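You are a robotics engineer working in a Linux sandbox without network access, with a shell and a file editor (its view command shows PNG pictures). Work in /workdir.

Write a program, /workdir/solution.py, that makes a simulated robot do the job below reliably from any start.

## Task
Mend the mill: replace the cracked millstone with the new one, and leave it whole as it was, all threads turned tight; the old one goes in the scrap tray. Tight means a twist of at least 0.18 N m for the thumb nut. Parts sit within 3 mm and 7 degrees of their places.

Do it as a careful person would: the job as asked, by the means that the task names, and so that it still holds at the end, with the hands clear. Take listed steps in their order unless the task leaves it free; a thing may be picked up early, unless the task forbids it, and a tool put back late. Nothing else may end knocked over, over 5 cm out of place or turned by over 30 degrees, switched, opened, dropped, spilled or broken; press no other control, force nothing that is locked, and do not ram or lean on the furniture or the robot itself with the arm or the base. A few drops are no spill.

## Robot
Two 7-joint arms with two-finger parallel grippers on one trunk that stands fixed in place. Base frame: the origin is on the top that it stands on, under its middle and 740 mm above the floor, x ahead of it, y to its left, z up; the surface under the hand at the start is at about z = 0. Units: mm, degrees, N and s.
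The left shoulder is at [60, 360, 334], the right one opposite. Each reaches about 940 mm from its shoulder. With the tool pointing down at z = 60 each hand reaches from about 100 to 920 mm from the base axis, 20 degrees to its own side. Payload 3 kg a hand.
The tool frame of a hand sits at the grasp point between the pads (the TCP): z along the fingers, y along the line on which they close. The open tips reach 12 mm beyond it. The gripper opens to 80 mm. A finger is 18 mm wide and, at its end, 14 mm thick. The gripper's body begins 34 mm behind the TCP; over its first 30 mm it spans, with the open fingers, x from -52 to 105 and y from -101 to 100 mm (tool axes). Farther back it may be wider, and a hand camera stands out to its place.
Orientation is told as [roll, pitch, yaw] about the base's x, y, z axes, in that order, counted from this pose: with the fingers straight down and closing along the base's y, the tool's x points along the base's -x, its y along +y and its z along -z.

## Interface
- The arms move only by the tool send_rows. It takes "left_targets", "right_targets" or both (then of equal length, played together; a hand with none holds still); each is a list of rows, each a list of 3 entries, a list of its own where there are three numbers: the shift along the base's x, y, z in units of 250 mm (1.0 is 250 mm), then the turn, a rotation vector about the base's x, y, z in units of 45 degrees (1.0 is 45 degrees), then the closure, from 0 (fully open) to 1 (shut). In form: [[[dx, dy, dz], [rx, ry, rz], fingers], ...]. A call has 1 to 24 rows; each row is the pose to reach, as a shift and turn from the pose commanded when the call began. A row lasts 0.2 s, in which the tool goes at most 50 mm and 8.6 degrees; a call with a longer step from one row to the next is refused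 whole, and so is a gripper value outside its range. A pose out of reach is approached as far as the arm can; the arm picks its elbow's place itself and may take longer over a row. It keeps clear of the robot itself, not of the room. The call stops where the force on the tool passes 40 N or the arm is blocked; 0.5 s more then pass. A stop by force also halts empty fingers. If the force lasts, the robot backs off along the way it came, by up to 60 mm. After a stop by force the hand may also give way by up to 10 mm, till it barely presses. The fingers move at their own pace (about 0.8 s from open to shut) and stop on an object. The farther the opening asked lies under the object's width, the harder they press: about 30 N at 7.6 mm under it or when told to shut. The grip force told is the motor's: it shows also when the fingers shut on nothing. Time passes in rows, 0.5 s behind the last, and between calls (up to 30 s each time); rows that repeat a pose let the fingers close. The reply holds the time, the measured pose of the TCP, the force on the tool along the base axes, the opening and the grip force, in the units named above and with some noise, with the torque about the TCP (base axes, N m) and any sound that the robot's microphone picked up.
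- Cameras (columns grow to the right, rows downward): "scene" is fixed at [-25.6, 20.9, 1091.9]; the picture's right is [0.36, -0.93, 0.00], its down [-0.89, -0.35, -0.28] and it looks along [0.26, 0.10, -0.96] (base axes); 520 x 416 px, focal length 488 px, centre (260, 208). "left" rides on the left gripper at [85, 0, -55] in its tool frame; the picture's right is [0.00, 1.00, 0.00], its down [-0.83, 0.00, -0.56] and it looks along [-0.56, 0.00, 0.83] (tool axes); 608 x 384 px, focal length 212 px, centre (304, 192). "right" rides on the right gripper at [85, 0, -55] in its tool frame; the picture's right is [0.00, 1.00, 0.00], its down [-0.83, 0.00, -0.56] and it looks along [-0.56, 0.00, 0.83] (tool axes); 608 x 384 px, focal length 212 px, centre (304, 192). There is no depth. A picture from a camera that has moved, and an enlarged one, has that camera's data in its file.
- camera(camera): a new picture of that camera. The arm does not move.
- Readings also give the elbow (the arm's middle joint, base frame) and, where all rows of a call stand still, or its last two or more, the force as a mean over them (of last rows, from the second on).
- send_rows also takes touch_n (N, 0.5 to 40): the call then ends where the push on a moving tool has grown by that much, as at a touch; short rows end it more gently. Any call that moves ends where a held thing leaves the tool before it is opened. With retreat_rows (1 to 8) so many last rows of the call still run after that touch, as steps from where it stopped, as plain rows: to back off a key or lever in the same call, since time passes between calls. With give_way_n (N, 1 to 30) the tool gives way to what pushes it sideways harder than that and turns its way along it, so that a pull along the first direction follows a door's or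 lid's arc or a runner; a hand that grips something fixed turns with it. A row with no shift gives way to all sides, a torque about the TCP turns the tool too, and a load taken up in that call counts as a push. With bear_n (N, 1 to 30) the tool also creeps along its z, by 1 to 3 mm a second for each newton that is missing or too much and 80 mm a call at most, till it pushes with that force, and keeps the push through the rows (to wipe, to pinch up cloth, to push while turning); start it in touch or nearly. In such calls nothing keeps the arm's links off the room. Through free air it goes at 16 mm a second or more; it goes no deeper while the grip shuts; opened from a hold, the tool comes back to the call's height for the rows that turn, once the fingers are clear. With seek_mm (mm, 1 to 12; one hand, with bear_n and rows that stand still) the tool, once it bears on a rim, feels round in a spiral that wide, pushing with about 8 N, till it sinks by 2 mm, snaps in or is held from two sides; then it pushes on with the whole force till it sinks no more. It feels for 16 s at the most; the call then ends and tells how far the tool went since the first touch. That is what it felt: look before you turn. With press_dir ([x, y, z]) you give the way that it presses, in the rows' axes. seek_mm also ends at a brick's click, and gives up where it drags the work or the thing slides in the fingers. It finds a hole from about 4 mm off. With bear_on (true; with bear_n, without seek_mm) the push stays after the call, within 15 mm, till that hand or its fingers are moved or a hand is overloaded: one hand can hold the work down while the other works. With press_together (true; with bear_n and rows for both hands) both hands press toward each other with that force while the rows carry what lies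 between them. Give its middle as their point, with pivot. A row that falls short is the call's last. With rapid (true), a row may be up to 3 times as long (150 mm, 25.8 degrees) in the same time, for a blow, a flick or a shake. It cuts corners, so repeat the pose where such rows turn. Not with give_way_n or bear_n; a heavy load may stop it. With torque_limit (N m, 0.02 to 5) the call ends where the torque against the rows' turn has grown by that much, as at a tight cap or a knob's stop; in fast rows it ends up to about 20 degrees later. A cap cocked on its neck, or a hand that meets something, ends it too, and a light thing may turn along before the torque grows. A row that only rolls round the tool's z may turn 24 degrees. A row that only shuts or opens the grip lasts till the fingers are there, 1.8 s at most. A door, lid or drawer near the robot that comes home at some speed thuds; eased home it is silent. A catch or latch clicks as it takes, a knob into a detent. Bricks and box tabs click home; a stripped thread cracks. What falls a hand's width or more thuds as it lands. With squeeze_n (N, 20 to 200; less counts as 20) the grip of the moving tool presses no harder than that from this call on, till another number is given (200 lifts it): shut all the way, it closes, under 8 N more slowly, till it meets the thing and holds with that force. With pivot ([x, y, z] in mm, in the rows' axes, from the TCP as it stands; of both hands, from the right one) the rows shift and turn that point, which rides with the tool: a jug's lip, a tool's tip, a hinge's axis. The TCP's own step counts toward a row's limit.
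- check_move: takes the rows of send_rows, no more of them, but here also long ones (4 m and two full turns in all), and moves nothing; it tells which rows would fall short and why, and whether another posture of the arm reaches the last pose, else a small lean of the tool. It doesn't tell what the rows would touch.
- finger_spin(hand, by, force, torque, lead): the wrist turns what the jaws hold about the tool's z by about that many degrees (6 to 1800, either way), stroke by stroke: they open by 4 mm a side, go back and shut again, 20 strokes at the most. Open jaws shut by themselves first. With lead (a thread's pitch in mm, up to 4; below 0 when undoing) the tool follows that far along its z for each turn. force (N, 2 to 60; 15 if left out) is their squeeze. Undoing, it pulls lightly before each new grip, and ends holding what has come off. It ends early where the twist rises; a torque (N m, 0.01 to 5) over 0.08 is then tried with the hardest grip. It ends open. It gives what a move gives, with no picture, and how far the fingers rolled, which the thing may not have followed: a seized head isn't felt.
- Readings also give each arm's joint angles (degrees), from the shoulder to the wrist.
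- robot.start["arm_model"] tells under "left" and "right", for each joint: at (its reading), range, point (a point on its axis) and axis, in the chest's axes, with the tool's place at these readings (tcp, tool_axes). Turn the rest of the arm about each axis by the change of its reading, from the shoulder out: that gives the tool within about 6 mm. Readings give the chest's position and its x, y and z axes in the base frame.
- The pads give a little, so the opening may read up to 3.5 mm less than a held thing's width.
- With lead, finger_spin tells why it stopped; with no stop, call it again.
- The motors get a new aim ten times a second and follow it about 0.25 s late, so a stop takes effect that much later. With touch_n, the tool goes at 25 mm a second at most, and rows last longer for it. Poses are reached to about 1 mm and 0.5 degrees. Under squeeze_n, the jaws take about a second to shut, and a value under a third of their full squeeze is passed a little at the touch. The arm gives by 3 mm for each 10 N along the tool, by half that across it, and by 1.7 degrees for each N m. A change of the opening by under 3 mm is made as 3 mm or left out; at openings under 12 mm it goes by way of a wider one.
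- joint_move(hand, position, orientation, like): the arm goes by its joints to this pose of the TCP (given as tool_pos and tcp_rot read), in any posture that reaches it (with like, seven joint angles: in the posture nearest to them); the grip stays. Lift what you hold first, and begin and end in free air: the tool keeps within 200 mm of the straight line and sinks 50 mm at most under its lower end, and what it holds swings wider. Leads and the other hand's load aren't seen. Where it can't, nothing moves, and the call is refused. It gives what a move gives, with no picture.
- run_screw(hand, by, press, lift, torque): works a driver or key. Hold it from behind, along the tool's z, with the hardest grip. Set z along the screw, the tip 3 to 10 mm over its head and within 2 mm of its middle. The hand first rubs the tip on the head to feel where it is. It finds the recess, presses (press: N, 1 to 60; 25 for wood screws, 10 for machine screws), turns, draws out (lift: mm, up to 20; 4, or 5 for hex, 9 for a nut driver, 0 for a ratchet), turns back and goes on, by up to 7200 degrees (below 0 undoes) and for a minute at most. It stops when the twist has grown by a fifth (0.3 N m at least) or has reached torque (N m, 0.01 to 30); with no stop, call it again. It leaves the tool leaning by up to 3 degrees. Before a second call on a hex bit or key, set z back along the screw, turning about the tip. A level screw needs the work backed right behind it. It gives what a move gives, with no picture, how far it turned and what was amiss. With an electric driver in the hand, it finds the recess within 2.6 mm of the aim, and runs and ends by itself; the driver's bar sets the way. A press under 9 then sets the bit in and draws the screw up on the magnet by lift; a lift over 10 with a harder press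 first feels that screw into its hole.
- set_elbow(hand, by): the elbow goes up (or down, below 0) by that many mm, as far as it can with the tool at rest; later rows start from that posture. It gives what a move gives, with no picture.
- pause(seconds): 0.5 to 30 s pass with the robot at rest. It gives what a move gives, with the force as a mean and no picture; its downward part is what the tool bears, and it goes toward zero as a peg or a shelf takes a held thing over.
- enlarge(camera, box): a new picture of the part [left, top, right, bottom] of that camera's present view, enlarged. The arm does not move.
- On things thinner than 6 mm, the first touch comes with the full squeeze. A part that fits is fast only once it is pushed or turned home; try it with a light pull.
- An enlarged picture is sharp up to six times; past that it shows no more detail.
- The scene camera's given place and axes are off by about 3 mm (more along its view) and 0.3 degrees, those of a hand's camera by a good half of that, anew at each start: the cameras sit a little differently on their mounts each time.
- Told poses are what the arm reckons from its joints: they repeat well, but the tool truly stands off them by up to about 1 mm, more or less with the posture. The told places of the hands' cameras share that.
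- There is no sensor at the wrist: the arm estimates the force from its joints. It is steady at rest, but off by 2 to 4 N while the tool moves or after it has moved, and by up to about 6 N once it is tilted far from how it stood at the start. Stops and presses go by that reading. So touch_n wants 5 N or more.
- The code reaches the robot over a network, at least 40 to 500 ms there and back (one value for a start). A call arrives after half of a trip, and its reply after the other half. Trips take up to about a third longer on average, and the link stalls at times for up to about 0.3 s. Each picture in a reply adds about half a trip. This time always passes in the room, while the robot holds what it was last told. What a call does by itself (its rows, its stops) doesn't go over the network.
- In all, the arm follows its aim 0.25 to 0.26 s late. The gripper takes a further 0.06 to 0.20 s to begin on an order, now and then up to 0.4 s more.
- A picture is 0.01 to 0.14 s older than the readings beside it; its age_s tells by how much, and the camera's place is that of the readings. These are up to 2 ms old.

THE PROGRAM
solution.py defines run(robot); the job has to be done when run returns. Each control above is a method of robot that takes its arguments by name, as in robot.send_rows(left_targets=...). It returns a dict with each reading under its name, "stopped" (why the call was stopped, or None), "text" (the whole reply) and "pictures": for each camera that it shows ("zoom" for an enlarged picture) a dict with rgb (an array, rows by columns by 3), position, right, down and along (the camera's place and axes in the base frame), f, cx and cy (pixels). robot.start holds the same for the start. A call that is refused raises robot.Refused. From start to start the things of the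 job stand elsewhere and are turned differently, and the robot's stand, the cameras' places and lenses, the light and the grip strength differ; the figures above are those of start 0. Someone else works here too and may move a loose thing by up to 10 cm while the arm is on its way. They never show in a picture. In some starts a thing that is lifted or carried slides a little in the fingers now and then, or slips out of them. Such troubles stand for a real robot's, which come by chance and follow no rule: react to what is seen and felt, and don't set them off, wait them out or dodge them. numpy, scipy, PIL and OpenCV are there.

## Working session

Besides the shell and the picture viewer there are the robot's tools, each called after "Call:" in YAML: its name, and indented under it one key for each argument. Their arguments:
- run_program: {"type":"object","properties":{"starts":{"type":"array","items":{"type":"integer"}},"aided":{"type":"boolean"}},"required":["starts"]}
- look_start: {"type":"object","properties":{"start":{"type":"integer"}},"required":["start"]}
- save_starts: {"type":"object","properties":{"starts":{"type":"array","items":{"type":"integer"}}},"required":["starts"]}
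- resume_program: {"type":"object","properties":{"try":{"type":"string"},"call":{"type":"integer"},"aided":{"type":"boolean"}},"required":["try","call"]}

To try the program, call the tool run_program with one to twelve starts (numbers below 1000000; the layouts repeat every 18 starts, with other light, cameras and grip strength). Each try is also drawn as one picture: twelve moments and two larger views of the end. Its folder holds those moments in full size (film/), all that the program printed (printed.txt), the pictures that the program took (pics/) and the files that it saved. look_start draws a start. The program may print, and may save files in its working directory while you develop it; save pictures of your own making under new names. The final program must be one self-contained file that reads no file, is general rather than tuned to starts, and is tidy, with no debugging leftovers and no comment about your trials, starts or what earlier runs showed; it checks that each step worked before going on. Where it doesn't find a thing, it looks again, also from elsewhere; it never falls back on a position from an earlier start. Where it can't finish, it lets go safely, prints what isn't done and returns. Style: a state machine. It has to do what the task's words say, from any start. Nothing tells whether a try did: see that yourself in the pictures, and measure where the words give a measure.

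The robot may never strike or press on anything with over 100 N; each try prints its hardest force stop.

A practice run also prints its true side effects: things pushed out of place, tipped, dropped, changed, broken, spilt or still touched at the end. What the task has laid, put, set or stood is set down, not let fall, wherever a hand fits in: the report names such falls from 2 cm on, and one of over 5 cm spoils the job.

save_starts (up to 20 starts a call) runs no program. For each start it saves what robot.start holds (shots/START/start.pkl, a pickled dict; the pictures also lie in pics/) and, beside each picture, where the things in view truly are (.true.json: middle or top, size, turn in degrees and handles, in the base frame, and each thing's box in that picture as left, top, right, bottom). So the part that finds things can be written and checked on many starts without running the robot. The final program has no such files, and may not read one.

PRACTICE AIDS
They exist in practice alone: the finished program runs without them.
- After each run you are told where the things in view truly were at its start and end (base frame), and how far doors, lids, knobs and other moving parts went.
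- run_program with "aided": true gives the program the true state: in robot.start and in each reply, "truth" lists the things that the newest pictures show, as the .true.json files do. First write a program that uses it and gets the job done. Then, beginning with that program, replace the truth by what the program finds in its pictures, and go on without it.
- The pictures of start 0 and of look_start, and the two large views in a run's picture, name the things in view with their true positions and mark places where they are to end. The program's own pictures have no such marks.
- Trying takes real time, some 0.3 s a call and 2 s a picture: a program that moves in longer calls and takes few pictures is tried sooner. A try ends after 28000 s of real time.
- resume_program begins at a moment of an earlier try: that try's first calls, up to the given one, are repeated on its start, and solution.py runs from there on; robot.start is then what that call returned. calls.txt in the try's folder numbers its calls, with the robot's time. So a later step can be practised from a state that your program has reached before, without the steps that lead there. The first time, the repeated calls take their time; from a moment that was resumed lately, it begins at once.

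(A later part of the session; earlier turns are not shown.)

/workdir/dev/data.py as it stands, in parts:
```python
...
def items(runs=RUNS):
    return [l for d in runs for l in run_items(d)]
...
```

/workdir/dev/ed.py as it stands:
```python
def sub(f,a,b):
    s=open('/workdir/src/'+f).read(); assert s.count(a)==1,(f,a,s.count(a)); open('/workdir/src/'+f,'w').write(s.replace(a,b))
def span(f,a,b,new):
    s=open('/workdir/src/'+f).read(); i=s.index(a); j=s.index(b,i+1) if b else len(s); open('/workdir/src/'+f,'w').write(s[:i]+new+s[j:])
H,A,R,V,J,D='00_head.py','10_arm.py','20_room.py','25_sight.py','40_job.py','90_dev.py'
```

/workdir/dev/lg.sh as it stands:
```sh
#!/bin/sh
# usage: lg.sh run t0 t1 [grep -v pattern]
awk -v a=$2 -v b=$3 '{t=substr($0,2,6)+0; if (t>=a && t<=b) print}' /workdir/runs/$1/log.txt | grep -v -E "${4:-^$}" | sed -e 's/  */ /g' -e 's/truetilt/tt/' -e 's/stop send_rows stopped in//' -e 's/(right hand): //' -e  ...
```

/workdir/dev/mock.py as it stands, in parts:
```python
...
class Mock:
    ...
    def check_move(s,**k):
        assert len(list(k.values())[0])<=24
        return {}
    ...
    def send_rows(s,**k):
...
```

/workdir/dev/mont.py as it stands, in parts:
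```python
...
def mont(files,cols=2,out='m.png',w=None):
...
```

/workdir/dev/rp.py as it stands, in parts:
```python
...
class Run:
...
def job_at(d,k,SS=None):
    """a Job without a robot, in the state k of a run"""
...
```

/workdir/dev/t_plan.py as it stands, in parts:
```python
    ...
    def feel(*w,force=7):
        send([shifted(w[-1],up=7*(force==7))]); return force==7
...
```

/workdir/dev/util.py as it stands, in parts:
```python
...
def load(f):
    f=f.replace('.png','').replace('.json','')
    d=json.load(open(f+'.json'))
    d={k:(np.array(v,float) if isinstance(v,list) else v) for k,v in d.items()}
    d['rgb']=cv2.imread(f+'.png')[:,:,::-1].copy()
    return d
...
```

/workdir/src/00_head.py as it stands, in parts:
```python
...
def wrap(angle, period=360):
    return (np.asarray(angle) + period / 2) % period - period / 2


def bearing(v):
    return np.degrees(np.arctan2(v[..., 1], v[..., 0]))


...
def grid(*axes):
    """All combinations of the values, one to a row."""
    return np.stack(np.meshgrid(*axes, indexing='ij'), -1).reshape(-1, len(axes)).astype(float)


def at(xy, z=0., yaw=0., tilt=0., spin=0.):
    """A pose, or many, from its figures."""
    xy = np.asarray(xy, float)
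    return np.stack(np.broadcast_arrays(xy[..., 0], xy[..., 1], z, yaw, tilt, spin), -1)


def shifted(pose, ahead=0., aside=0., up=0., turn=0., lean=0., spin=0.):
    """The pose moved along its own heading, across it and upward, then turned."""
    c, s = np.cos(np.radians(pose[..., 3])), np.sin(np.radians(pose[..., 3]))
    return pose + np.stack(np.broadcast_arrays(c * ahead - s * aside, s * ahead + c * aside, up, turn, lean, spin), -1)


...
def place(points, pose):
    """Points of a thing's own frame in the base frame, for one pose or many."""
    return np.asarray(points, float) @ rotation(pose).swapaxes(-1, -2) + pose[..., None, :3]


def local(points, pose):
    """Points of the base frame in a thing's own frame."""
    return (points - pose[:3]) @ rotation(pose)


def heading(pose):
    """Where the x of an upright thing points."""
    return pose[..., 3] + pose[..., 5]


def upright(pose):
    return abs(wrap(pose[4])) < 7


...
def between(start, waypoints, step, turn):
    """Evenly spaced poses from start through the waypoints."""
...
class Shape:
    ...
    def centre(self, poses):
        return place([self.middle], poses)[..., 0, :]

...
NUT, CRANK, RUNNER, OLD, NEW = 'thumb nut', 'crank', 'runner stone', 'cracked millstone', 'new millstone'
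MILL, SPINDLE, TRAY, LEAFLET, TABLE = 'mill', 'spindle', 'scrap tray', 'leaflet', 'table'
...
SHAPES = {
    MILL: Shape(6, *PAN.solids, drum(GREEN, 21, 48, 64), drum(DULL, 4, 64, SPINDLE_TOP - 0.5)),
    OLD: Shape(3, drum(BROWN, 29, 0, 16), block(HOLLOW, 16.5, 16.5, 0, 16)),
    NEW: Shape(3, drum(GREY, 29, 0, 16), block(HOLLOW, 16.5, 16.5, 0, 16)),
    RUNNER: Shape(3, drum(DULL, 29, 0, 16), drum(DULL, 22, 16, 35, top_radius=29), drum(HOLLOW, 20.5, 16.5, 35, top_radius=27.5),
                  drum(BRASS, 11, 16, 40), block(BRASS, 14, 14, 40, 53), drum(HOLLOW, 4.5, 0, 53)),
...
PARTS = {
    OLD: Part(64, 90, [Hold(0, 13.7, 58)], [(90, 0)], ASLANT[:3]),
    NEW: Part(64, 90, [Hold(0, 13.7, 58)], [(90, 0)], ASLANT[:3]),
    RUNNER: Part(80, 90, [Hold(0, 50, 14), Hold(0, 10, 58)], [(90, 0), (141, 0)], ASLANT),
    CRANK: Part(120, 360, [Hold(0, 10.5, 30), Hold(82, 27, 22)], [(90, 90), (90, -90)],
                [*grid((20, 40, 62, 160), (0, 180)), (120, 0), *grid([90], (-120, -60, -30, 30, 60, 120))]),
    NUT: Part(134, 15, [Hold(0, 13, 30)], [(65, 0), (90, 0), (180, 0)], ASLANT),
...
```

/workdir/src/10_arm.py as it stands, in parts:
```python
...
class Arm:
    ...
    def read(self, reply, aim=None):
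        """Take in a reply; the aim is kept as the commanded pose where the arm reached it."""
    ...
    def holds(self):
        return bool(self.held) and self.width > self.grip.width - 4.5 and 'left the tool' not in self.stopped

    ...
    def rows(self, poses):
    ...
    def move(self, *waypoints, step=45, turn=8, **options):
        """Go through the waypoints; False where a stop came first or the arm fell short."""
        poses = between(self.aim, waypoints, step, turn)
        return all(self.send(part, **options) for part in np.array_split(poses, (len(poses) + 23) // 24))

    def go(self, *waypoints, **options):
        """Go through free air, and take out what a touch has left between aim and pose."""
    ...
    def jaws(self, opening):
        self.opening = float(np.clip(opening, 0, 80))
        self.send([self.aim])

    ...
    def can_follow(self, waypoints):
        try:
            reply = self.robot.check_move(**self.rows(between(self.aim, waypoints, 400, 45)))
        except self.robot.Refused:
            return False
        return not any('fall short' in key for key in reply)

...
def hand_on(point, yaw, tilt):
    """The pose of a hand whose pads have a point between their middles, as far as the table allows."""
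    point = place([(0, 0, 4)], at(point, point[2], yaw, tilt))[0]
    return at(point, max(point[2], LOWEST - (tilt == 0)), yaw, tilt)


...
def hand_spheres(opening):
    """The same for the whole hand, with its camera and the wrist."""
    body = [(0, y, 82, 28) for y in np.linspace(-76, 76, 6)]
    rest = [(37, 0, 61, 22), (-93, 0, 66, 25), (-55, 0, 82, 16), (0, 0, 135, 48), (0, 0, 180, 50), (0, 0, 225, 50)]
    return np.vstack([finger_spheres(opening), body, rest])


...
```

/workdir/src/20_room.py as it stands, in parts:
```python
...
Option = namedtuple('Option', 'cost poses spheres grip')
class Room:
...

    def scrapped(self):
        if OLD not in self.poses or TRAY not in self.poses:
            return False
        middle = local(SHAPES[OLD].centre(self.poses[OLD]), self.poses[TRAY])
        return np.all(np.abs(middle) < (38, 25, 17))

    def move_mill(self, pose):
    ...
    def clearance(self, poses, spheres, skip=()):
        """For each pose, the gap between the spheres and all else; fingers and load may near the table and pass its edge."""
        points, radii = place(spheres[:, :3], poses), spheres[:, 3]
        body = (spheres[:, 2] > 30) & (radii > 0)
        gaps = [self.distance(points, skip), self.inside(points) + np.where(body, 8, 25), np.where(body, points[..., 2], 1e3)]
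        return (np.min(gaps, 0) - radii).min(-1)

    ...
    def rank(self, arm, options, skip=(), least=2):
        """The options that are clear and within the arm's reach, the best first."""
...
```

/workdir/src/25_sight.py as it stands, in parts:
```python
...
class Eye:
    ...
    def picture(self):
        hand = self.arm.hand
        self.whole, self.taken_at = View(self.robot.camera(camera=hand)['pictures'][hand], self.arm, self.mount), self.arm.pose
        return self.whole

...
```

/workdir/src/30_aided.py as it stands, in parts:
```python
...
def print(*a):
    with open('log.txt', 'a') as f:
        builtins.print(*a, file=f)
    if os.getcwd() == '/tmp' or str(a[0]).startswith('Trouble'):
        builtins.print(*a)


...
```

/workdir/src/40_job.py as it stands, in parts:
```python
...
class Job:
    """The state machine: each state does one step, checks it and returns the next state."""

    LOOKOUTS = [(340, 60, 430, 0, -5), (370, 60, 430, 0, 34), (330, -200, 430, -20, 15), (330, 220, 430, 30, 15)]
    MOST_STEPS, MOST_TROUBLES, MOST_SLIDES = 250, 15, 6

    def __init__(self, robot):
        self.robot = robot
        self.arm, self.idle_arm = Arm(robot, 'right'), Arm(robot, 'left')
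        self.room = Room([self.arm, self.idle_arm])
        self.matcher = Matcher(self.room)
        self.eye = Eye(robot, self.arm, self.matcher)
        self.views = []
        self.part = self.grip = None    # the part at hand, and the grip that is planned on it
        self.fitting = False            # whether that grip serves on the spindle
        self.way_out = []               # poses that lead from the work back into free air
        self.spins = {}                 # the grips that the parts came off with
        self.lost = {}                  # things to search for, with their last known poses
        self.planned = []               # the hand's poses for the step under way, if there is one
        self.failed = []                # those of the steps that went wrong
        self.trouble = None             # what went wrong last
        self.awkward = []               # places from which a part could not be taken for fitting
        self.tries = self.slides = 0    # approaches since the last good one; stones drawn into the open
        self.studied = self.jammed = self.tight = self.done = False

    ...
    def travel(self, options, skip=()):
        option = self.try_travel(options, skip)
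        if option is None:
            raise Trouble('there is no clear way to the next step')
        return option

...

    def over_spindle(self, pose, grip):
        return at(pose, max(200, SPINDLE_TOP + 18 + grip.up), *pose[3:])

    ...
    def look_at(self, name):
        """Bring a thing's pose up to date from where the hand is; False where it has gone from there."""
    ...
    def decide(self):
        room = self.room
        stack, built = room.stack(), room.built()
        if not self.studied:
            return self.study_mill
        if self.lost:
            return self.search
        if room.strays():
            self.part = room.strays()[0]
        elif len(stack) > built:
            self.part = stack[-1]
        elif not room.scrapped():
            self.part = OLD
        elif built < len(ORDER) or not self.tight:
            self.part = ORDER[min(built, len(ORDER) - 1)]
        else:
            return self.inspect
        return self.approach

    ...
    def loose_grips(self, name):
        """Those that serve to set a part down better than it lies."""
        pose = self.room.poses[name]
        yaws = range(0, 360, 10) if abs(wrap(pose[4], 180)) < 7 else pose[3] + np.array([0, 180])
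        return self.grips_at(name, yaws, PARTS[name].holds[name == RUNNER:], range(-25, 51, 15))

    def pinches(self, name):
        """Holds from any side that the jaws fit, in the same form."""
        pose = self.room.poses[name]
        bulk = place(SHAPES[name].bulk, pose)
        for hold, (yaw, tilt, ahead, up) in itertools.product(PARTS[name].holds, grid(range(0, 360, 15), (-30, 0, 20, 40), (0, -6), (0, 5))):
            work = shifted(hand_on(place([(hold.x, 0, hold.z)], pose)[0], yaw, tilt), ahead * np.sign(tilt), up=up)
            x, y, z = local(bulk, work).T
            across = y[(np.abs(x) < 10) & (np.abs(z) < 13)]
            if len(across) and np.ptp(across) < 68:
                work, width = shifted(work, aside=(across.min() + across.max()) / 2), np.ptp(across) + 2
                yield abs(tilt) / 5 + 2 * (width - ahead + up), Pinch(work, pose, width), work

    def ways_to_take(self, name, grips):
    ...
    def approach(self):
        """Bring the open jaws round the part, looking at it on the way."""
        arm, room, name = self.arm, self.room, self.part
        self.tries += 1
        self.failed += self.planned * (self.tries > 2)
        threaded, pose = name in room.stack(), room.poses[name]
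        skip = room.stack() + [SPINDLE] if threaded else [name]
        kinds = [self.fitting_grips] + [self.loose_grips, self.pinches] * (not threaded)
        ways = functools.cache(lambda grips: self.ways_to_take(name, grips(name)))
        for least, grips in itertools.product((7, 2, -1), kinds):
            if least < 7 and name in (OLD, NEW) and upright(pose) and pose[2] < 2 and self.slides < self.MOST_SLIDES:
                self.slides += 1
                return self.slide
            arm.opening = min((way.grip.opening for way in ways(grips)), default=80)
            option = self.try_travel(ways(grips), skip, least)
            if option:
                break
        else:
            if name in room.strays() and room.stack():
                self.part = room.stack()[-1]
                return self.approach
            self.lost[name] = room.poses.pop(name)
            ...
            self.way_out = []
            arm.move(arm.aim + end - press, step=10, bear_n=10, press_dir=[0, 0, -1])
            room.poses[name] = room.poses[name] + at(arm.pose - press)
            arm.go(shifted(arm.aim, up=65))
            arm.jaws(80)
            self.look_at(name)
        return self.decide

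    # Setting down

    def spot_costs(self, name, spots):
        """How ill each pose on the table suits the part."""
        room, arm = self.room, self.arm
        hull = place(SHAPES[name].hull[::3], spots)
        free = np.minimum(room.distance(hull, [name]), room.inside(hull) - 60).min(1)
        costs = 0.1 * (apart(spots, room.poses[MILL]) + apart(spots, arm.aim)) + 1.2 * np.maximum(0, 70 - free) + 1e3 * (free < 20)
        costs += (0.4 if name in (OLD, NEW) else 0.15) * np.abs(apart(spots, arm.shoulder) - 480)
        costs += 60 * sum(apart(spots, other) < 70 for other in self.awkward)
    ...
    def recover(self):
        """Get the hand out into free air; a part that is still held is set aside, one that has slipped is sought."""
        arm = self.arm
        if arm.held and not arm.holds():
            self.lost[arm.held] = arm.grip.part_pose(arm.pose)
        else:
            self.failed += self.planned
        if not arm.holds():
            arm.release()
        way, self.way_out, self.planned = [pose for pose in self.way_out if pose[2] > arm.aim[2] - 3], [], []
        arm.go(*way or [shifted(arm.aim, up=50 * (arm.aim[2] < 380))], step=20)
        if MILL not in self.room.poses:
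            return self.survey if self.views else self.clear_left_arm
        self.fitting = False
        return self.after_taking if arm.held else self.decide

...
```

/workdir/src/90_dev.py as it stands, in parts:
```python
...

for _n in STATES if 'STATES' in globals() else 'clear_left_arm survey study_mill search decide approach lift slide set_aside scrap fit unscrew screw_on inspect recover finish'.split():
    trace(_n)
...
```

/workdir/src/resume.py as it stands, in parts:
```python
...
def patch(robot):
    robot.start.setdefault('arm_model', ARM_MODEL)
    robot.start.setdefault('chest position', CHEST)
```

View /workdir/m.png

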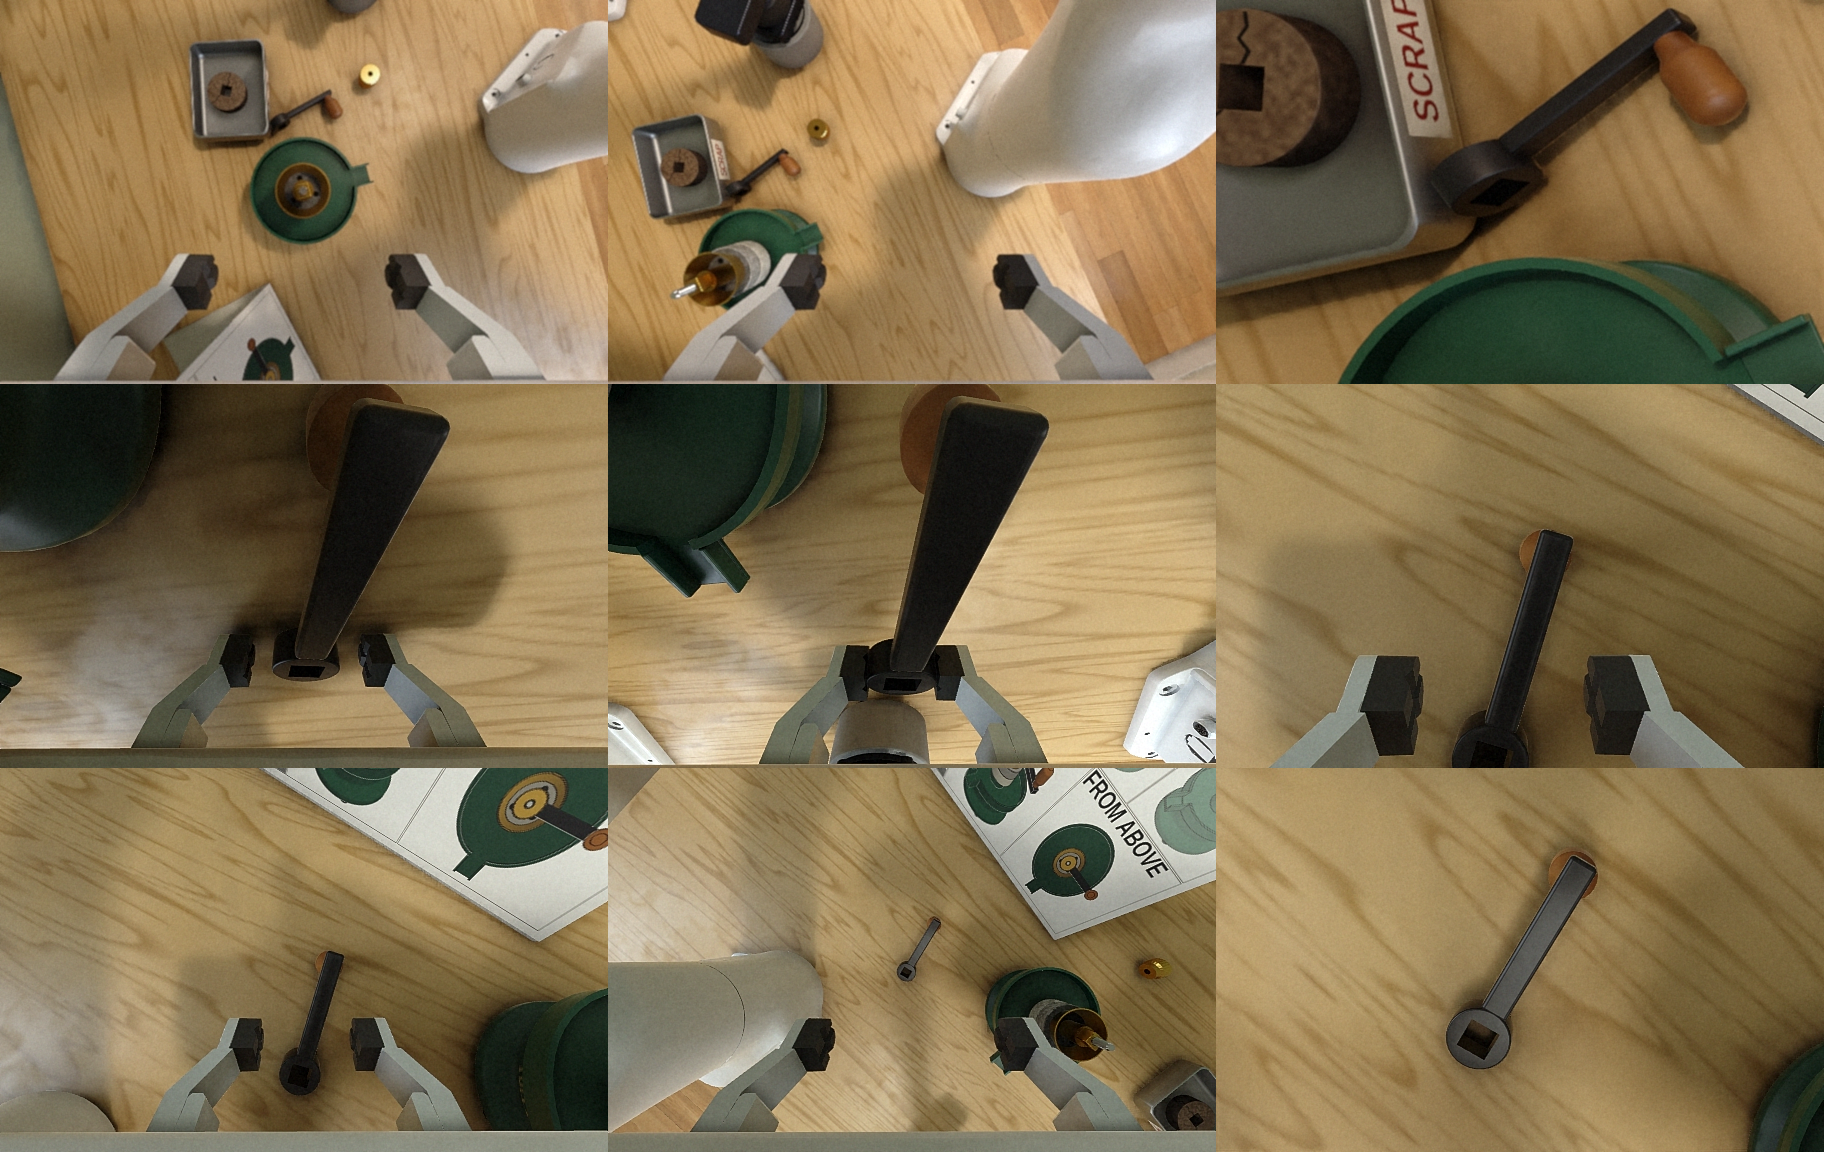

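```bash
cd /workdir/dev; ./lg.sh 031_start161 165 425 'sweep' | cut -c1-150 | head -90; python - <<E
from rp import *
r=Run('031_start161'); print(len(r.files))
E
```

```text
[ 165.8 c 99 p 16] TROUBLE the runner slipped out of the fingers
[ 165.8 c 99 p 16] RECOVER runner fitting
[ 168.0 c101 p 16] SEARCH runner 
[ 171.0 c103 p 16] travel of 195 () cost -2 [441.7 -12.1 250 98.5 34 0 ] NoneType
[ 171.0 c105 p 18] identify runner 0.34 [756.8 213.3 43.7 180.4 133.8 -4 ] ERR [308.8 264.3 21.2] yaw -1.6 tt 0
[ 171.0 c106 p 19] identify runner 0.34 [757.2 208.3 43.4 180.3 133.8 -42.9] ERR [309.2 259.3 20.9] yaw -40.7 tt 0
[ 171.0 c107 p 20] identify runner 0.25 [447.7 -51.4 21.4 297.1 0 -27.7] ERR [-0.3 -0.4 -1.1] yaw 1.3 tt 0
[ 171.0 c108 p 21] identify runner -0.15 [390.8 75.3 87.9 -20 111 28.8] ERR [-57.2 126.3 65.4] yaw 10.8 tt 0
[ 171.0 c109 p 22] identify runner 0.34 [260.4 -94.7 30 165.9 58.5 44.8] ERR [-187.6 -43.7 7.5] yaw 32.7 tt 0
[ 171.0 c109 p 22] hunt runner 0.34 [756.8 213.3 43.7 180.4 133.8 -4 ] ERR [308.8 264.3 21.2] yaw -1.6 tt 0
[ 215.6 c111 p 22] travel of 212 () cost -2 [362.5 139.7 250 86.8 34 0 ] NoneType
[ 215.6 c113 p 24] identify runner -0.13 [360.5 99.7 57.7 0 0 0.5] ERR [-87.5 150.7 35.2] yaw 2.5 tt 0
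[ 215.6 c114 p 25] identify runner 0.20 [720.5 272.8 45.8 180.4 140.4 7.6] ERR [272.5 323.8 23.3] yaw 10.1 tt 0
[ 215.6 c115 p 26] identify runner 0.51 [450.1 -56 16.5 109.8 5.4 4.7] ERR [ 2.1 -5 -6 ] yaw 26.5 tt 0
[ 215.6 c115 p 26] hunt runner 0.51 [450.1 -56 16.5 109.8 5.4 4.7] ERR [ 2.1 -5 -6 ] yaw 26.5 tt 0
[ 215.6 c115 p 26] APPROACH cracked 
[ 244.9 c117 p 26] travel of 36 (7,) cost 48 [360.3 102.6 80.5 90 45 0 ] Grip
[ 244.9 c118 p 27] check cracked 0.71 [360.2 99.7 62.9 -90 0 0.5] ERR [ 0.2 -0.3 -1.1] yaw 0.5 tt 0
[ 248.6 c120 p 27] LIFT cracked fitting
[ 253.2 c123 p 28] in_fingers cracked 0.64 [ 2.8 0 16.5 179.4 45 58 ] -> [ 2.1 0.4 18 -179.7 44.5 58 ] ERR [ 0.4 0.2 -1.7] yaw 0.7 tt 0
[ 253.2 c123 p 28] SCRAP cracked fitting
[ 258.1 c125 p 28] travel of 960 () cost 57 [ 256.2 -131.7 29.3 15.8 29.5 0 ] Grip
[ 258.1 c126 p 29] check scrap tray 0.49 [ 259.3 -133.2 0 75.8] ERR [ 0.3 -0.2 0 ] yaw -0.2 tt 0
[ 259.3 c127 p 29] DROP cracked [ 301.5 -120.8 122.7 16.1 29.5 0 ]
[ 262.1 c129 p 29] TROUBLE the cracked slipped out of the fingers
[ 262.1 c129 p 29] RECOVER cracked fitting
[ 264.4 c131 p 29] SEARCH cracked 
[ 266.7 c133 p 29] travel of 121 () cost -3 [ 342.8 -109.7 250 14.5 34 0 ] NoneType
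[ 266.7 c135 p 31] identify cracked 0.19 [395.7 210.7 28.6 338.7 93.9 -0.8] ERR [119.7 294.7 8.6] yaw 24.9 tt 38
[ 266.7 c136 p 32] identify cracked 0.25 [ 142.2 -608.5 28.4 346.8 98.1 -0.3] ERR [-133.8 -524.5 8.4] yaw 33.5 tt 38
[ 266.7 c137 p 33] identify cracked 0.65 [277.2 -78.9 18.1 256.4 37.9 -39.7] ERR [ 1.2 5.1 -1.9] yaw -6.3 tt 38
[ 266.7 c137 p 33] hunt cracked 0.65 [277.2 -78.9 18.1 256.4 37.9 -39.7] ERR [ 1.2 5.1 -1.9] yaw -6.3 tt 38
[ 266.7 c137 p 33] APPROACH cracked 
[ 266.7 c137 p 33] travel of 0 (7,) None
[ 266.7 c137 p 33] travel of 18 (7,) None
[ 284.1 c139 p 33] travel of 688 (7,) cost 136 [280 -79.2 37 -15 40 0 ] Pinch
[ 284.1 c140 p 34] check cracked 0.62 [278.4 -78.9 19.3 256.2 37.8 -39.1] ERR [ 2.4 5.1 -0.7] yaw -5.9 tt 38
[ 288.0 c143 p 35] check cracked 0.61 [278.4 -79 20 256.4 37.8 -38.7] ERR [ 2.4 5 0 ] yaw -5.3 tt 38
[ 288.0 c143 p 35] LIFT cracked 
[ 291.7 c145 p 35]  row 6 the held thing left the tool[279.3 -80.1 74.9] 15.7
[ 291.7 c145 p 35] TROUBLE the cracked slipped out of the fingers
[ 291.7 c145 p 35] RECOVER cracked 
[ 294.1 c147 p 35] SEARCH cracked 
[ 296.6 c149 p 35] travel of 129 () cost -2 [316.2 -85.1 250 -7.7 34 0 ] NoneType
[ 296.6 c151 p 37] identify cracked 0.29 [471 148.3 28.9 136.3 86.5 -28.3] ERR [215 221.3 3.9] yaw 33.0 tt 90
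[ 296.6 c152 p 38] identify cracked 0.28 [479 156.7 28.9 136.4 86.6 -31.1] ERR [223 229.7 3.9] yaw 30.3 tt 90
[ 296.6 c153 p 39] identify cracked 0.14 [ 399.7 -238.6 28.3 65.8 102.7 -39.7] ERR [ 143.7 -165.6 3.3] yaw 41.1 tt 90
[ 296.6 c154 p 40] identify cracked 0.12 [510.7 -17.7 27.8 27.1 53 -7.2] ERR [254.7 55.3 2.8] yaw 34.9 tt 90
[ 296.6 c155 p 41] identify cracked 0.15 [ 241.6 -164.1 30.4 256.8 71 22.8] ERR [-14.4 -91.1 5.4] yaw 24.7 tt 90
[ 296.6 c155 p 41] hunt cracked 0.29 [471 148.3 28.9 136.3 86.5 -28.3] ERR [215 221.3 3.9] yaw 33.0 tt 90
[ 318.0 c157 p 41] travel of 212 () cost -3 [400.3 97.5 250 -3.2 34 0 ] NoneType
[ 318.0 c159 p 43] identify cracked 0.09 [507.1 -17.4 29.9 28.1 71.5 15.8] ERR [251.1 55.6 4.9] yaw -31.2 tt 90
[ 318.0 c160 p 44] identify cracked 0.27 [ 500.8 -144.7 28.5 213.3 86.8 6.5] ERR [244.8 -71.7 3.5] yaw -35.3 tt 90
[ 318.0 c161 p 45] identify cracked 0.63 [258.1 -65.8 31.3 254.5 90.3 -67.8] ERR [2.1 7.2 6.3] yaw 21.7 tt 90
[ 318.0 c161 p 45] hunt cracked 0.63 [258.1 -65.8 31.3 254.5 90.3 -67.8] ERR [2.1 7.2 6.3] yaw 21.7 tt 90
[ 318.0 c161 p 45] APPROACH cracked 
[ 318.0 c161 p 45] travel of 0 (7,) None
[ 318.0 c161 p 45] travel of 24 (7,) None
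[ 337.8 c163 p 45] travel of 768 (7,) cost 159 [262 -75.1 39.3 -45 40 0 ] Pinch
[ 337.8 c164 p 46] check cracked 0.55 [258.5 -64.8 33 254.4 90 -70.2] ERR [2.5 8.2 8 ] yaw 19.3 tt 90
[ 341.7 c167 p 47] check cracked 0.58 [258.1 -64.9 34.2 254.4 87.9 -95.1] ERR [2.1 8.1 9.2] yaw -5.6 tt 90
[ 341.7 c167 p 47] LIFT cracked 
[ 345.6 c169 p 47] SET_ASIDE cracked 
[ 351.9 c171 p 47] travel of 600 () cost 268 [ 524.6 -168.3 36.7 87.4 40 0 ] Pinch
[ 354.6 c173 p 47]  row 5 touch [ 525.1 -168.1 42.2] 15.8
[ 356.6 c176 p 48] check cracked 0.17 [ 524.7 -166.5 34.1 12.5 100.9 -78.4] ERR [-0.3 2.5 9.1] yaw 26.1 tt 90
[ 356.6 c178 p 50] identify cracked 0.57 [ 517.6 -168.4 30 -2.4 89.7 11.2] ERR [-7.4 0.6 5 ] yaw 10.7 tt 90
[ 356.6 c178 p 50] hunt cracked 0.57 [ 517.6 -168.4 30 -2.4 89.7 11.2] ERR [-7.4 0.6 5 ] yaw 10.7 tt 90
[ 356.6 c179 p 51] check cracked 0.58 [ 517.6 -168.4 30.6 -2.4 89.6 14.2] ERR [-7.4 0.6 5.6] yaw 13.8 tt 90
[ 356.6 c179 p 51] APPROACH cracked 
[ 356.6 c179 p 51] travel of 0 (7,) None
[ 366.4 c181 p 51] travel of 24 (7,) cost 39 [ 532.9 -169 34.4 177.6 -25 0 ] Grip
[ 366.4 c182 p 52] check cracked 0.59 [ 515.7 -168.4 31.8 -2.1 89.8 15.1] ERR [-9.3 0.6 6.8] yaw 15.1 tt 90
[ 367.7 c183 p 52] elbow gap 461 [ 317.9 -422.1 524 ] [ -26.8 43.7 47.6 116 -25.7 60 -141.1]
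[ 369.5 c184 p 52]  row 6 touch [ 531.2 -169.2 45 ] 79.9
[ 369.5 c184 p 52] TROUBLE the fingers met something on the way to the cracked
[ 369.5 c184 p 52] RECOVER cracked 
[ 371.6 c186 p 52] APPROACH cracked 
[ 371.6 c186 p 52] travel of 0 (7,) None
[ 378.5 c189 p 52] elbow gap 448 [ 331 -321 512.1] [ 3.8 42.7 14.8 94.3 6.4 91.6 18.9]
[ 378.5 c189 p 52] travel of 24 (7,) cost 49 [ 532.4 -169 34.4 -2.1 50 0 ] Grip
[ 378.5 c190 p 53] check cracked 0.57 [ 517.4 -168.3 30.6 -2.4 89.7 -12.7] ERR [-7.6 0.7 5.6] yaw -13.1 tt 90
[ 379.8 c191 p 53] elbow gap 435 [ 343.9 -317.9 489.9] [ 4.3 47.3 14.1 92.9 5.9 88.4 18.6]
[ 381.6 c192 p 53]  row 6 touch [ 533.9 -168.5 45 ] 79.9
[ 381.6 c192 p 53] TROUBLE the fingers met something on the way to the cracked
[ 381.6 c192 p 53] RECOVER cracked 
[ 383.7 c194 p 53] APPROACH cracked 
[ 383.7 c194 p 53] travel of 0 (7,) None
[ 385.2 c196 p 53] travel of 24 (7,) cost 89 [ 534.2 -169 33.2 -2.4 50 0 ] Grip
[ 385.2 c197 p 54] check cracked 0.59 [ 517.7 -168.6 30.2 -2.4 89.5 -42.9] ERR [-7.3 0.4 5.2] yaw -43.2 tt 90
64
```

```bash
cd /workdir/dev; python - <<E
from rp import *
r=Run('031_start161')
for p in (29,30,36,42,46,49,52): print(p,[t['centre'] for t in r.P[p-1]['truth'] if 'tray' in t['name'] and 'centre' in t])
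mont([r.files[p-1] for p in (17,33,36,45,46,47,48,49,52)],3,'/workdir/m.png',w=608)
E
```

```text
29 [[259.0, -133.0, 15.0]]
30 [[259.0, -132.0, 15.0]]
36 [[259.0, -132.0, 15.0]]
42 [[259.0, -132.0, 15.0]]
46 [[259.0, -132.0, 15.0]]
49 [[484.0, -156.0, 15.0]]
52 [[484.0, -156.0, 15.0]]
```

View /workdir/m.png

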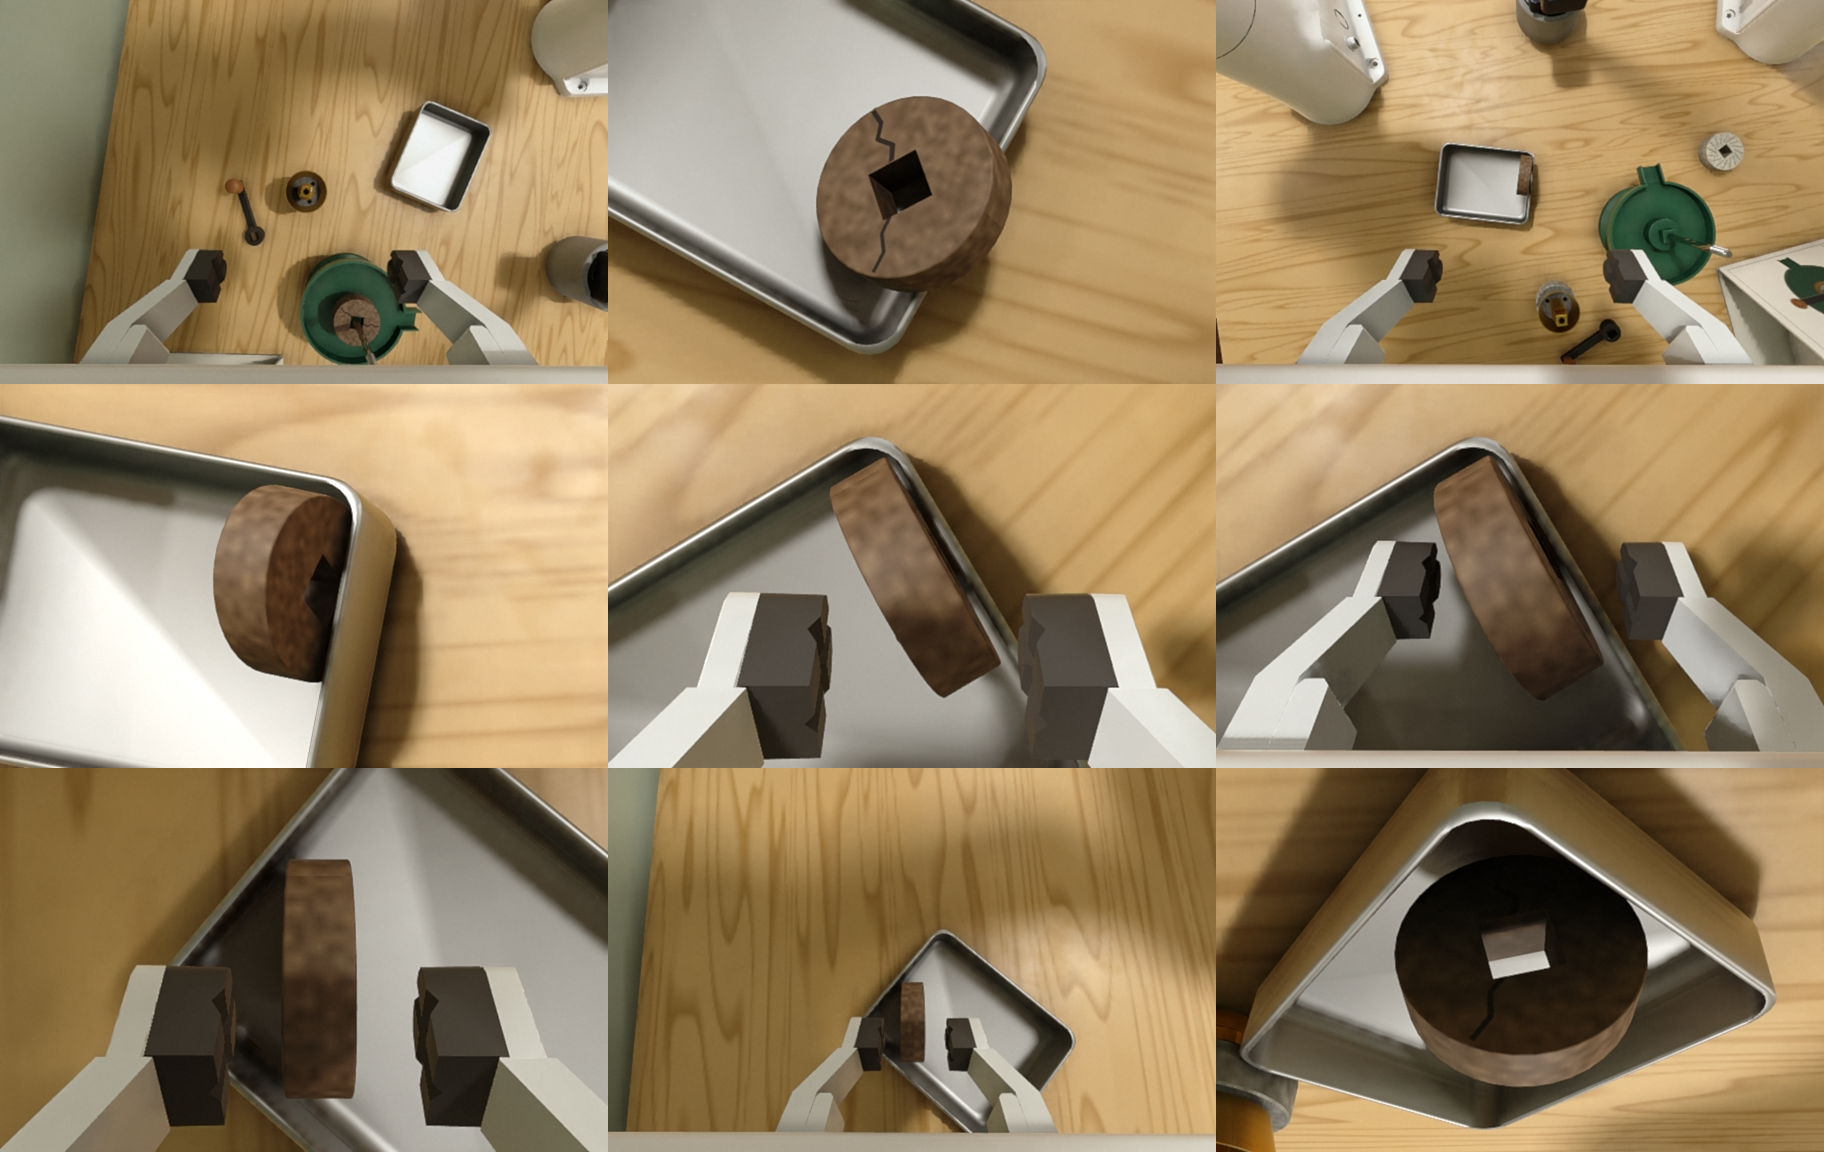

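```bash
cd /workdir/dev; cat > mkresume.py <<'E'
"""mkresume.py run call [state] [extra files]: build a solution.py that goes on from the state that began at that call"""
import sys,pickle,subprocess,re
import numpy as np
d,call=sys.argv[1],int(sys.argv[2])
D=pickle.load(open(f'/workdir/runs/{d}/dev.pkl','rb'))
S=[s for s in D['states'] if s['call']<=call]; st=[s for s in S if s['call']==S[-1]['call']][0]
print(st['state'],st['call'],st['job'],list(st['room']),list(st['lost']))
st['handled']=[p for p in D['pics'] if p['call']<=call][-1]['handled']
name=sys.argv[3] if len(sys.argv)>3 else st['state']
open('/workdir/src/91_resume.py','w').write(open('/workdir/src/resume.py').read()+f'''
ST = pickle.loads({pickle.dumps(st)!r})
_run = run


def run(robot):
    patch(robot)
    _run(robot)


def hook(job):
    r, a = job.room, job.arm
    r.poses, r.table, r.crank_turn, r.handled, job.eye.mount = dict(ST['room']), ST['table'], ST['crank_turn'], set(ST['handled']), ST['mount']
    a.held, a.grip, a.opening = ST['held'], ST['grip'] and (Grip if len(ST['grip']) == 6 else Pinch)(*ST['grip']), ST['opening']
    for n, v in ST['job'].items():
        setattr(job, n, v)
    job.spins, job.lost, job.way_out = ST['spins'], ST['lost'], ST['way_out']
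    job.MOST_STEPS = 90

    def first():
        job.eye.picture()
        return getattr(job, {name!r})
    job.clear_left_arm = first
''')
subprocess.run(['/workdir/build.sh',*'00_head.py 10_arm.py 20_room.py 25_sight.py 40_job.py 90_dev.py 91_resume.py'.split(),*sys.argv[4:]])
E
cat > ../src/probe.py <<'E'


def first_probe(self):
    arm = self.arm
    def show(t):
        r = self.robot.pause(seconds=0.5)
        print(t, np.round(arm.pose), r['right_elbow'], r['right_joint angles'], arm.stopped)
    show('start')
    goal = at((187.9, 274.1), 80.5, 20, 35)
    print(self.robot.check_move(**arm.rows([goal]))['text'][:600])
    r = self.robot.send_rows(**arm.rows(between(arm.aim, [goal], 20, 8))); arm.read(r); print([l for l in r['text'].split('\n') if not l.startswith(('left', 'truth', 'chest'))]); show('up')
    r = self.robot.set_elbow(hand='right', by=100); arm.read(r); print([l for l in r['text'].split('\n') if not l.startswith(('left', 'right', 'truth', 'chest'))]); show('elbow')
    r = self.robot.set_elbow(hand='right', by=100); arm.read(r); show('elbow')
    print(arm.move(goal, step=20)); show('up')
    print(arm.move(shifted(goal, up=-60), step=20)); show('down')
    print(arm.move(goal, step=20)); show('up')
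    print(arm.move(shifted(goal, up=150), step=20)); show('up')
    self.done = True
Job.probe = first_probe
E
python mkresume.py 031_start149 193 probe probe.py
```

```text
recover 193 {'part': 'runner stone', 'fitting': False, 'studied': True, 'tight': False} ['mill', 'leaflet', 'thumb nut', 'crank', 'scrap tray', 'cracked millstone', 'new millstone', 'runner stone'] []
```

Call:
resume_program:
  try: "031_start149"
  call: 193
  aided: true

```text
start 149: the program ran to its end; ended at 451 s after 17 calls; force stops 0; side effects: none; picture: runs/032_start149/film.png
truly, at the start (base frame, mm): new millstone middle [291.0, 219.0, 8.0], turned -81.0 degrees; runner stone middle [360.0, 0.0, 107.0], turned -90.0 degrees; mill crank middle [360.0, -39.0, 142.0], turned -90.0 degrees; thumb nut middle [360.0, 0.0, 145.0], turned -90.0 degrees; cracked millstone middle [360.0, 0.0, 72.0], turned -90.0 degrees; scrap tray top [374.0, -234.0, 4.0], turned -72.0 degrees; leaflet middle [570.0, 282.0, 133.0], turned -93.0 degrees; scrap tray middle [374.0, -234.0, 15.0], turned -72.0 degrees; poppy seed mill middle [348.0, 0.0, 75.0], turned -90.0 degrees
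truly, at the end (base frame, mm): new millstone middle [360.0, 0.0, 72.0], turned -91.0 degrees; runner stone middle [185.0, 274.0, 27.0], turned -60.0 degrees; mill crank middle [463.0, -189.0, 15.0], turned 83.0 degrees; thumb nut middle [497.0, -100.0, 11.0], turned -43.0 degrees; cracked millstone middle [372.0, -235.0, 12.0], turned -88.0 degrees; poppy seed mill middle [348.0, 0.0, 75.0], turned -90.0 degrees; leaflet middle [570.0, 282.0, 133.0], turned -93.0 degrees
start [187. 275.  35.  20.  35.   0.] [310.2, -149.9, 324.0] [26.3, 87.0, 71.4, 78.0, -47.6, 79.6, 74.0] 
right hand would fall short: row 1 (row 1: the arm would meet the robot's body; short by 46.0 mm and 0.0 degrees; no clear posture reaches the last pose from here; it does with the tool turned by [5.0, 13.0, -6.0] degrees about the base axes)
['time: 436.6', 'right_tool_pos: [187.2, 275.2, 34.9]', 'right_tcp_rot: [0.1, 34.9, 19.9]', 'right_contact_force: [-1.4, -0.7, 0.0]', 'right_moment: [0.1, -0.03, 0.0]', 'right_width: 80.1', 'right_grip_force: 0.0', 'right_joint angles: [26.3, 87.0, 71.4, 78.0, -47.6, 79.6, 74.0]', 'right_elbow: [310.2, -149.9, 324.0]', "right hand out of reach, approached as far as the arm can: row 1 (row 1: the arm would meet the robot's body; short by 15.0 mm and 0.0 degrees)", "right joints allow a turn about the tool's z of: [0.0, 0.0]"]
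up [187. 275.  35.  20.  35.   0.] [310.2, -149.9, 324.0] [26.3, 87.0, 71.4, 78.0, -47.7, 79.6, 74.0] 
['time: 439.4']
elbow [187. 275.  36.  20.  35.   0.] [248.0, -107.9, 424.0] [44.1, 62.1, 37.2, 80.6, -6.4, 67.5, 54.6] 
elbow [187. 275.  35.  20.  35.   0.] [181.0, -79.8, 451.0] [63.8, 54.6, 10.4, 80.3, 19.6, 69.3, 40.8] 
False
up [187. 275.  35.  20.  35.   0.] [181.0, -79.8, 451.0] [63.8, 54.6, 10.4, 80.3, 19.6, 69.3, 40.8] 
True
down [188. 274.  21.  20.  35.   0.] [182.8, -77.2, 440.0] [63.8, 56.7, 10.4, 78.8, 19.3, 69.3, 40.3] 
False
up [188. 274.  36.  20.  35.   0.] [181.9, -80.0, 450.2] [63.5, 54.8, 10.6, 79.9, 19.4, 70.1, 40.7] 
False
up [188. 274.  37.  20.  35.   0.] [181.9, -80.0, 450.2] [63.5, 54.8, 10.6, 79.9, 19.4, 70.1, 40.7] 
done True t=451 pics 1 gap 460 []
```

```bash
cd /workdir; PYTHONPATH=dev python - <<'E'
from ed import *
sub(H,"[(90, 90), (90, -90)],\n","[(90, 90), (90, -90), (162, 180)],\n")
sub(H,"[*grid((20, 40, 62, 160), (0, 180)), (120, 0), ","[*grid((20, 40, 62), (0, 180)), (120, 0), (160, 0), ")
sub(R,'''    def scrapped(self):
        if OLD not in self.poses or TRAY not in self.poses:
            return False
        middle = local(SHAPES[OLD].centre(self.poses[OLD]), self.poses[TRAY])
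        return np.all(np.abs(middle) < (38, 25, 17))
''','''    def scrapped(self, bounds=(38, 25, 17)):
        """Whether the old stone's middle lies within bounds from the middle of the tray's underside."""
        if OLD not in self.poses or TRAY not in self.poses:
            return False
        return np.all(np.abs(local(SHAPES[OLD].centre(self.poses[OLD]), self.poses[TRAY])) < bounds)
''')
sub(J,'''        elif not room.scrapped():
            self.part = OLD
''','''        elif not room.scrapped():
            self.part = OLD
            if room.scrapped((66, 51, 45)) and self.nudges < self.MOST_NUDGES:
                return self.push_in
''')
s=open('src/40_job.py').read().replace('MOST_SLIDES = 250, 15, 6','MOST_NUDGES = 250, 15, 8').replace('MOST_SLIDES','MOST_NUDGES').replace('self.slides','self.nudges').replace('stones drawn into the open','stones moved without a grip')
open('src/40_job.py','w').write(s)
sub(J,'''                self.nudges += 1
                return self.slide
''','''                return self.slide
''')
sub(J,'''        arm, room, name = self.arm, self.room, self.part
        pose = room.poses[name]
        ends =''','''        arm, room, name = self.arm, self.room, self.part
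        self.nudges += 1
        pose = room.poses[name]
        ends =''')
sub(J,'''    # Setting down
''','''    def push_in(self):
        """Push the old stone, which leans on the tray's rim, down into the tray with the shut fingertips."""
        arm, room, options = self.arm, self.room, []
        self.nudges += 1
        pose, middle = room.poses[OLD], SHAPES[OLD].centre(room.poses[OLD])
        way = bearing(room.poses[TRAY][:3] - middle)
        way += wrap(pose[3] - way, 180) * (not upright(pose))
        for turn in range(0, 360, 30):
            start, end = (shifted(at(middle, 47, way), ahead, turn=turn) for ahead in (-52, 10))
            options.append(Option(abs(wrap(turn, 180)) / 3, [shifted(start, up=65), start, end], hand_spheres(0), None))
        arm.opening = 0
        _, start, end = self.travel(options, [OLD]).poses
        if not arm.feel(start):
            arm.feel(end)
        arm.go(shifted(arm.aim, up=90))
        arm.jaws(80)
        self.look_at(OLD)
        self.look_at(TRAY)
        return self.decide

    # Setting down
''')
sub(J,'''        """Those that serve to set a part down better than it lies."""
        pose = self.room.poses[name]
        yaws = range(0, 360, 10) if abs(wrap(pose[4], 180)) < 7 else pose[3] + np.array([0, 180])
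''','''        """Those that serve to set a part down better than it lies; an overturned crank is leant askew, to roll it on its side."""
        pose = self.room.poses[name]
        yaws = range(0, 360, 10) if abs(wrap(pose[4], 180)) < 7 else pose[3] + np.array([0, 180])
        if name == CRANK and abs(wrap(pose[4])) > 150:
            yaws = heading(pose) + np.array([-150, -30, 30, 150])
''')
sub(J,'''        bulk = place(SHAPES[name].bulk, pose)
        for hold, (yaw, tilt, ahead, up) in itertools.product(PARTS[name].holds, grid(range(0, 360, 15), (-30, 0, 20, 40), (0, -6), (0, 5))):
            work = shifted(hand_on(place([(hold.x, 0, hold.z)], pose)[0], yaw, tilt), ahead * np.sign(tilt), up=up)
''','''        bulk, holds = place(SHAPES[name].bulk, pose), place([(hold.x, 0, hold.z) for hold in PARTS[name].holds], pose)
        points = np.linspace(holds[0], holds[-1], 2 * len(holds) - 1)
        for point, (yaw, tilt, ahead, up) in itertools.product(points, grid(range(0, 360, 15), (-30, 0, 20, 40), (0, -6), (0, 5))):
            work = shifted(hand_on(point, yaw, tilt), ahead * np.sign(tilt), up=up)
''')
sub(J,'''        way, self.way_out, self.planned = [pose for pose in self.way_out if pose[2] > arm.aim[2] - 3], [], []
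        arm.go(*way or [shifted(arm.aim, up=50 * (arm.aim[2] < 380))], step=20)
''','''        self.withdraw()
''')
sub(J,'''    def over_spindle(''','''    def withdraw(self):
        """Leave the work by the way that was planned or, where the arm cannot follow that, by the freest way up."""
        arm, spheres = self.arm, hand_spheres(self.arm.width)
        way, self.way_out, self.planned = [pose for pose in self.way_out if pose[2] > arm.aim[2] - 3], [], []
        ends = shifted(arm.aim, *grid((0, -35, 35), (0, -35, 35), [50 * (arm.aim[2] < 380)]).T)
        slants = sorted(ends[1:], key=lambda end: -self.room.clearance(between(arm.aim, [end], 10, 1), spheres).min())
        for way in [way or ends[:1]] + [[end] for end in slants]:
            if arm.can_follow(way):
                arm.move(*way, step=20)
                break

    def over_spindle(''')
sub(D,"lift slide set_aside","lift slide push_in set_aside")
E
cd dev; python - <<E
from rp import *
import re
for d,call,name in (('031_start147',244,'crank'),('031_start156',184,'crank')):
    r=Run(d); k=[k for k,s in enumerate(r.states) if s['state']=='approach' and s['call']==call][0]
    SS,job=job_at(d,k); pose=job.room.poses[name]; print(pose)
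    for g in (job.loose_grips,job.pinches):
        w=job.ways_to_take(name,g(name))
        for least in (7,2,-1):
            o=job.room.rank(job.arm,w,[name],least); print(g.__name__,len(w),least,len(o),o and (round(o[0].cost),o[0].poses[-1],o[0].grip if len(o[0].grip)==6 else o[0].grip.width))
E
```

```text
[250.2   9.1  11.8  60.6  85.7  85.2]
loose_grips 0 7 0 []
loose_grips 0 2 0 []
loose_grips 0 -1 0 []
pinches 138 7 0 []
pinches 138 2 0 []
pinches 138 -1 0 []
[179.3 -39.   14.9 352.5 163.8 186.8]
loose_grips 73 7 5 (394, array([180.2, -40.5,  15.5, 209.3,  35. ,   0. ]), Grip(ahead=np.float64(0.17719027418812205), aside=np.float64(1.7585237170371524), up=np.float64(-0.5300198667368675), spin=np.float64(42.1765797802447), tilt=np.float64(-158.10285362156702), width=30))
loose_grips 73 2 11 (394, array([183.4, -38.7,  15.5,  29.3,  20. ,   0. ]), Grip(ahead=np.float64(-3.7442251846338666), aside=np.float64(-1.7585237170371497), up=np.float64(0.30024243826827485), spin=np.float64(-137.8234202197553), tilt=np.float64(-146.89714637843298), width=30))
loose_grips 73 -1 13 (394, array([183.4, -38.7,  15.5,  29.3,  20. ,   0. ]), Grip(ahead=np.float64(-3.7442251846338666), aside=np.float64(-1.7585237170371497), up=np.float64(0.30024243826827485), spin=np.float64(-137.8234202197553), tilt=np.float64(-146.89714637843298), width=30))
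pinches 1385 7 103 (103, array([220.8, -48. ,  15.5, 195. ,  20. ,   0. ]), np.float64(26.835734623685084))
pinches 1385 2 156 (103, array([220.8, -48. ,  15.5, 195. ,  20. ,   0. ]), np.float64(26.835734623685084))
pinches 1385 -1 202 (103, array([220.8, -48. ,  15.5, 195. ,  20. ,   0. ]), np.float64(26.835734623685084))
```

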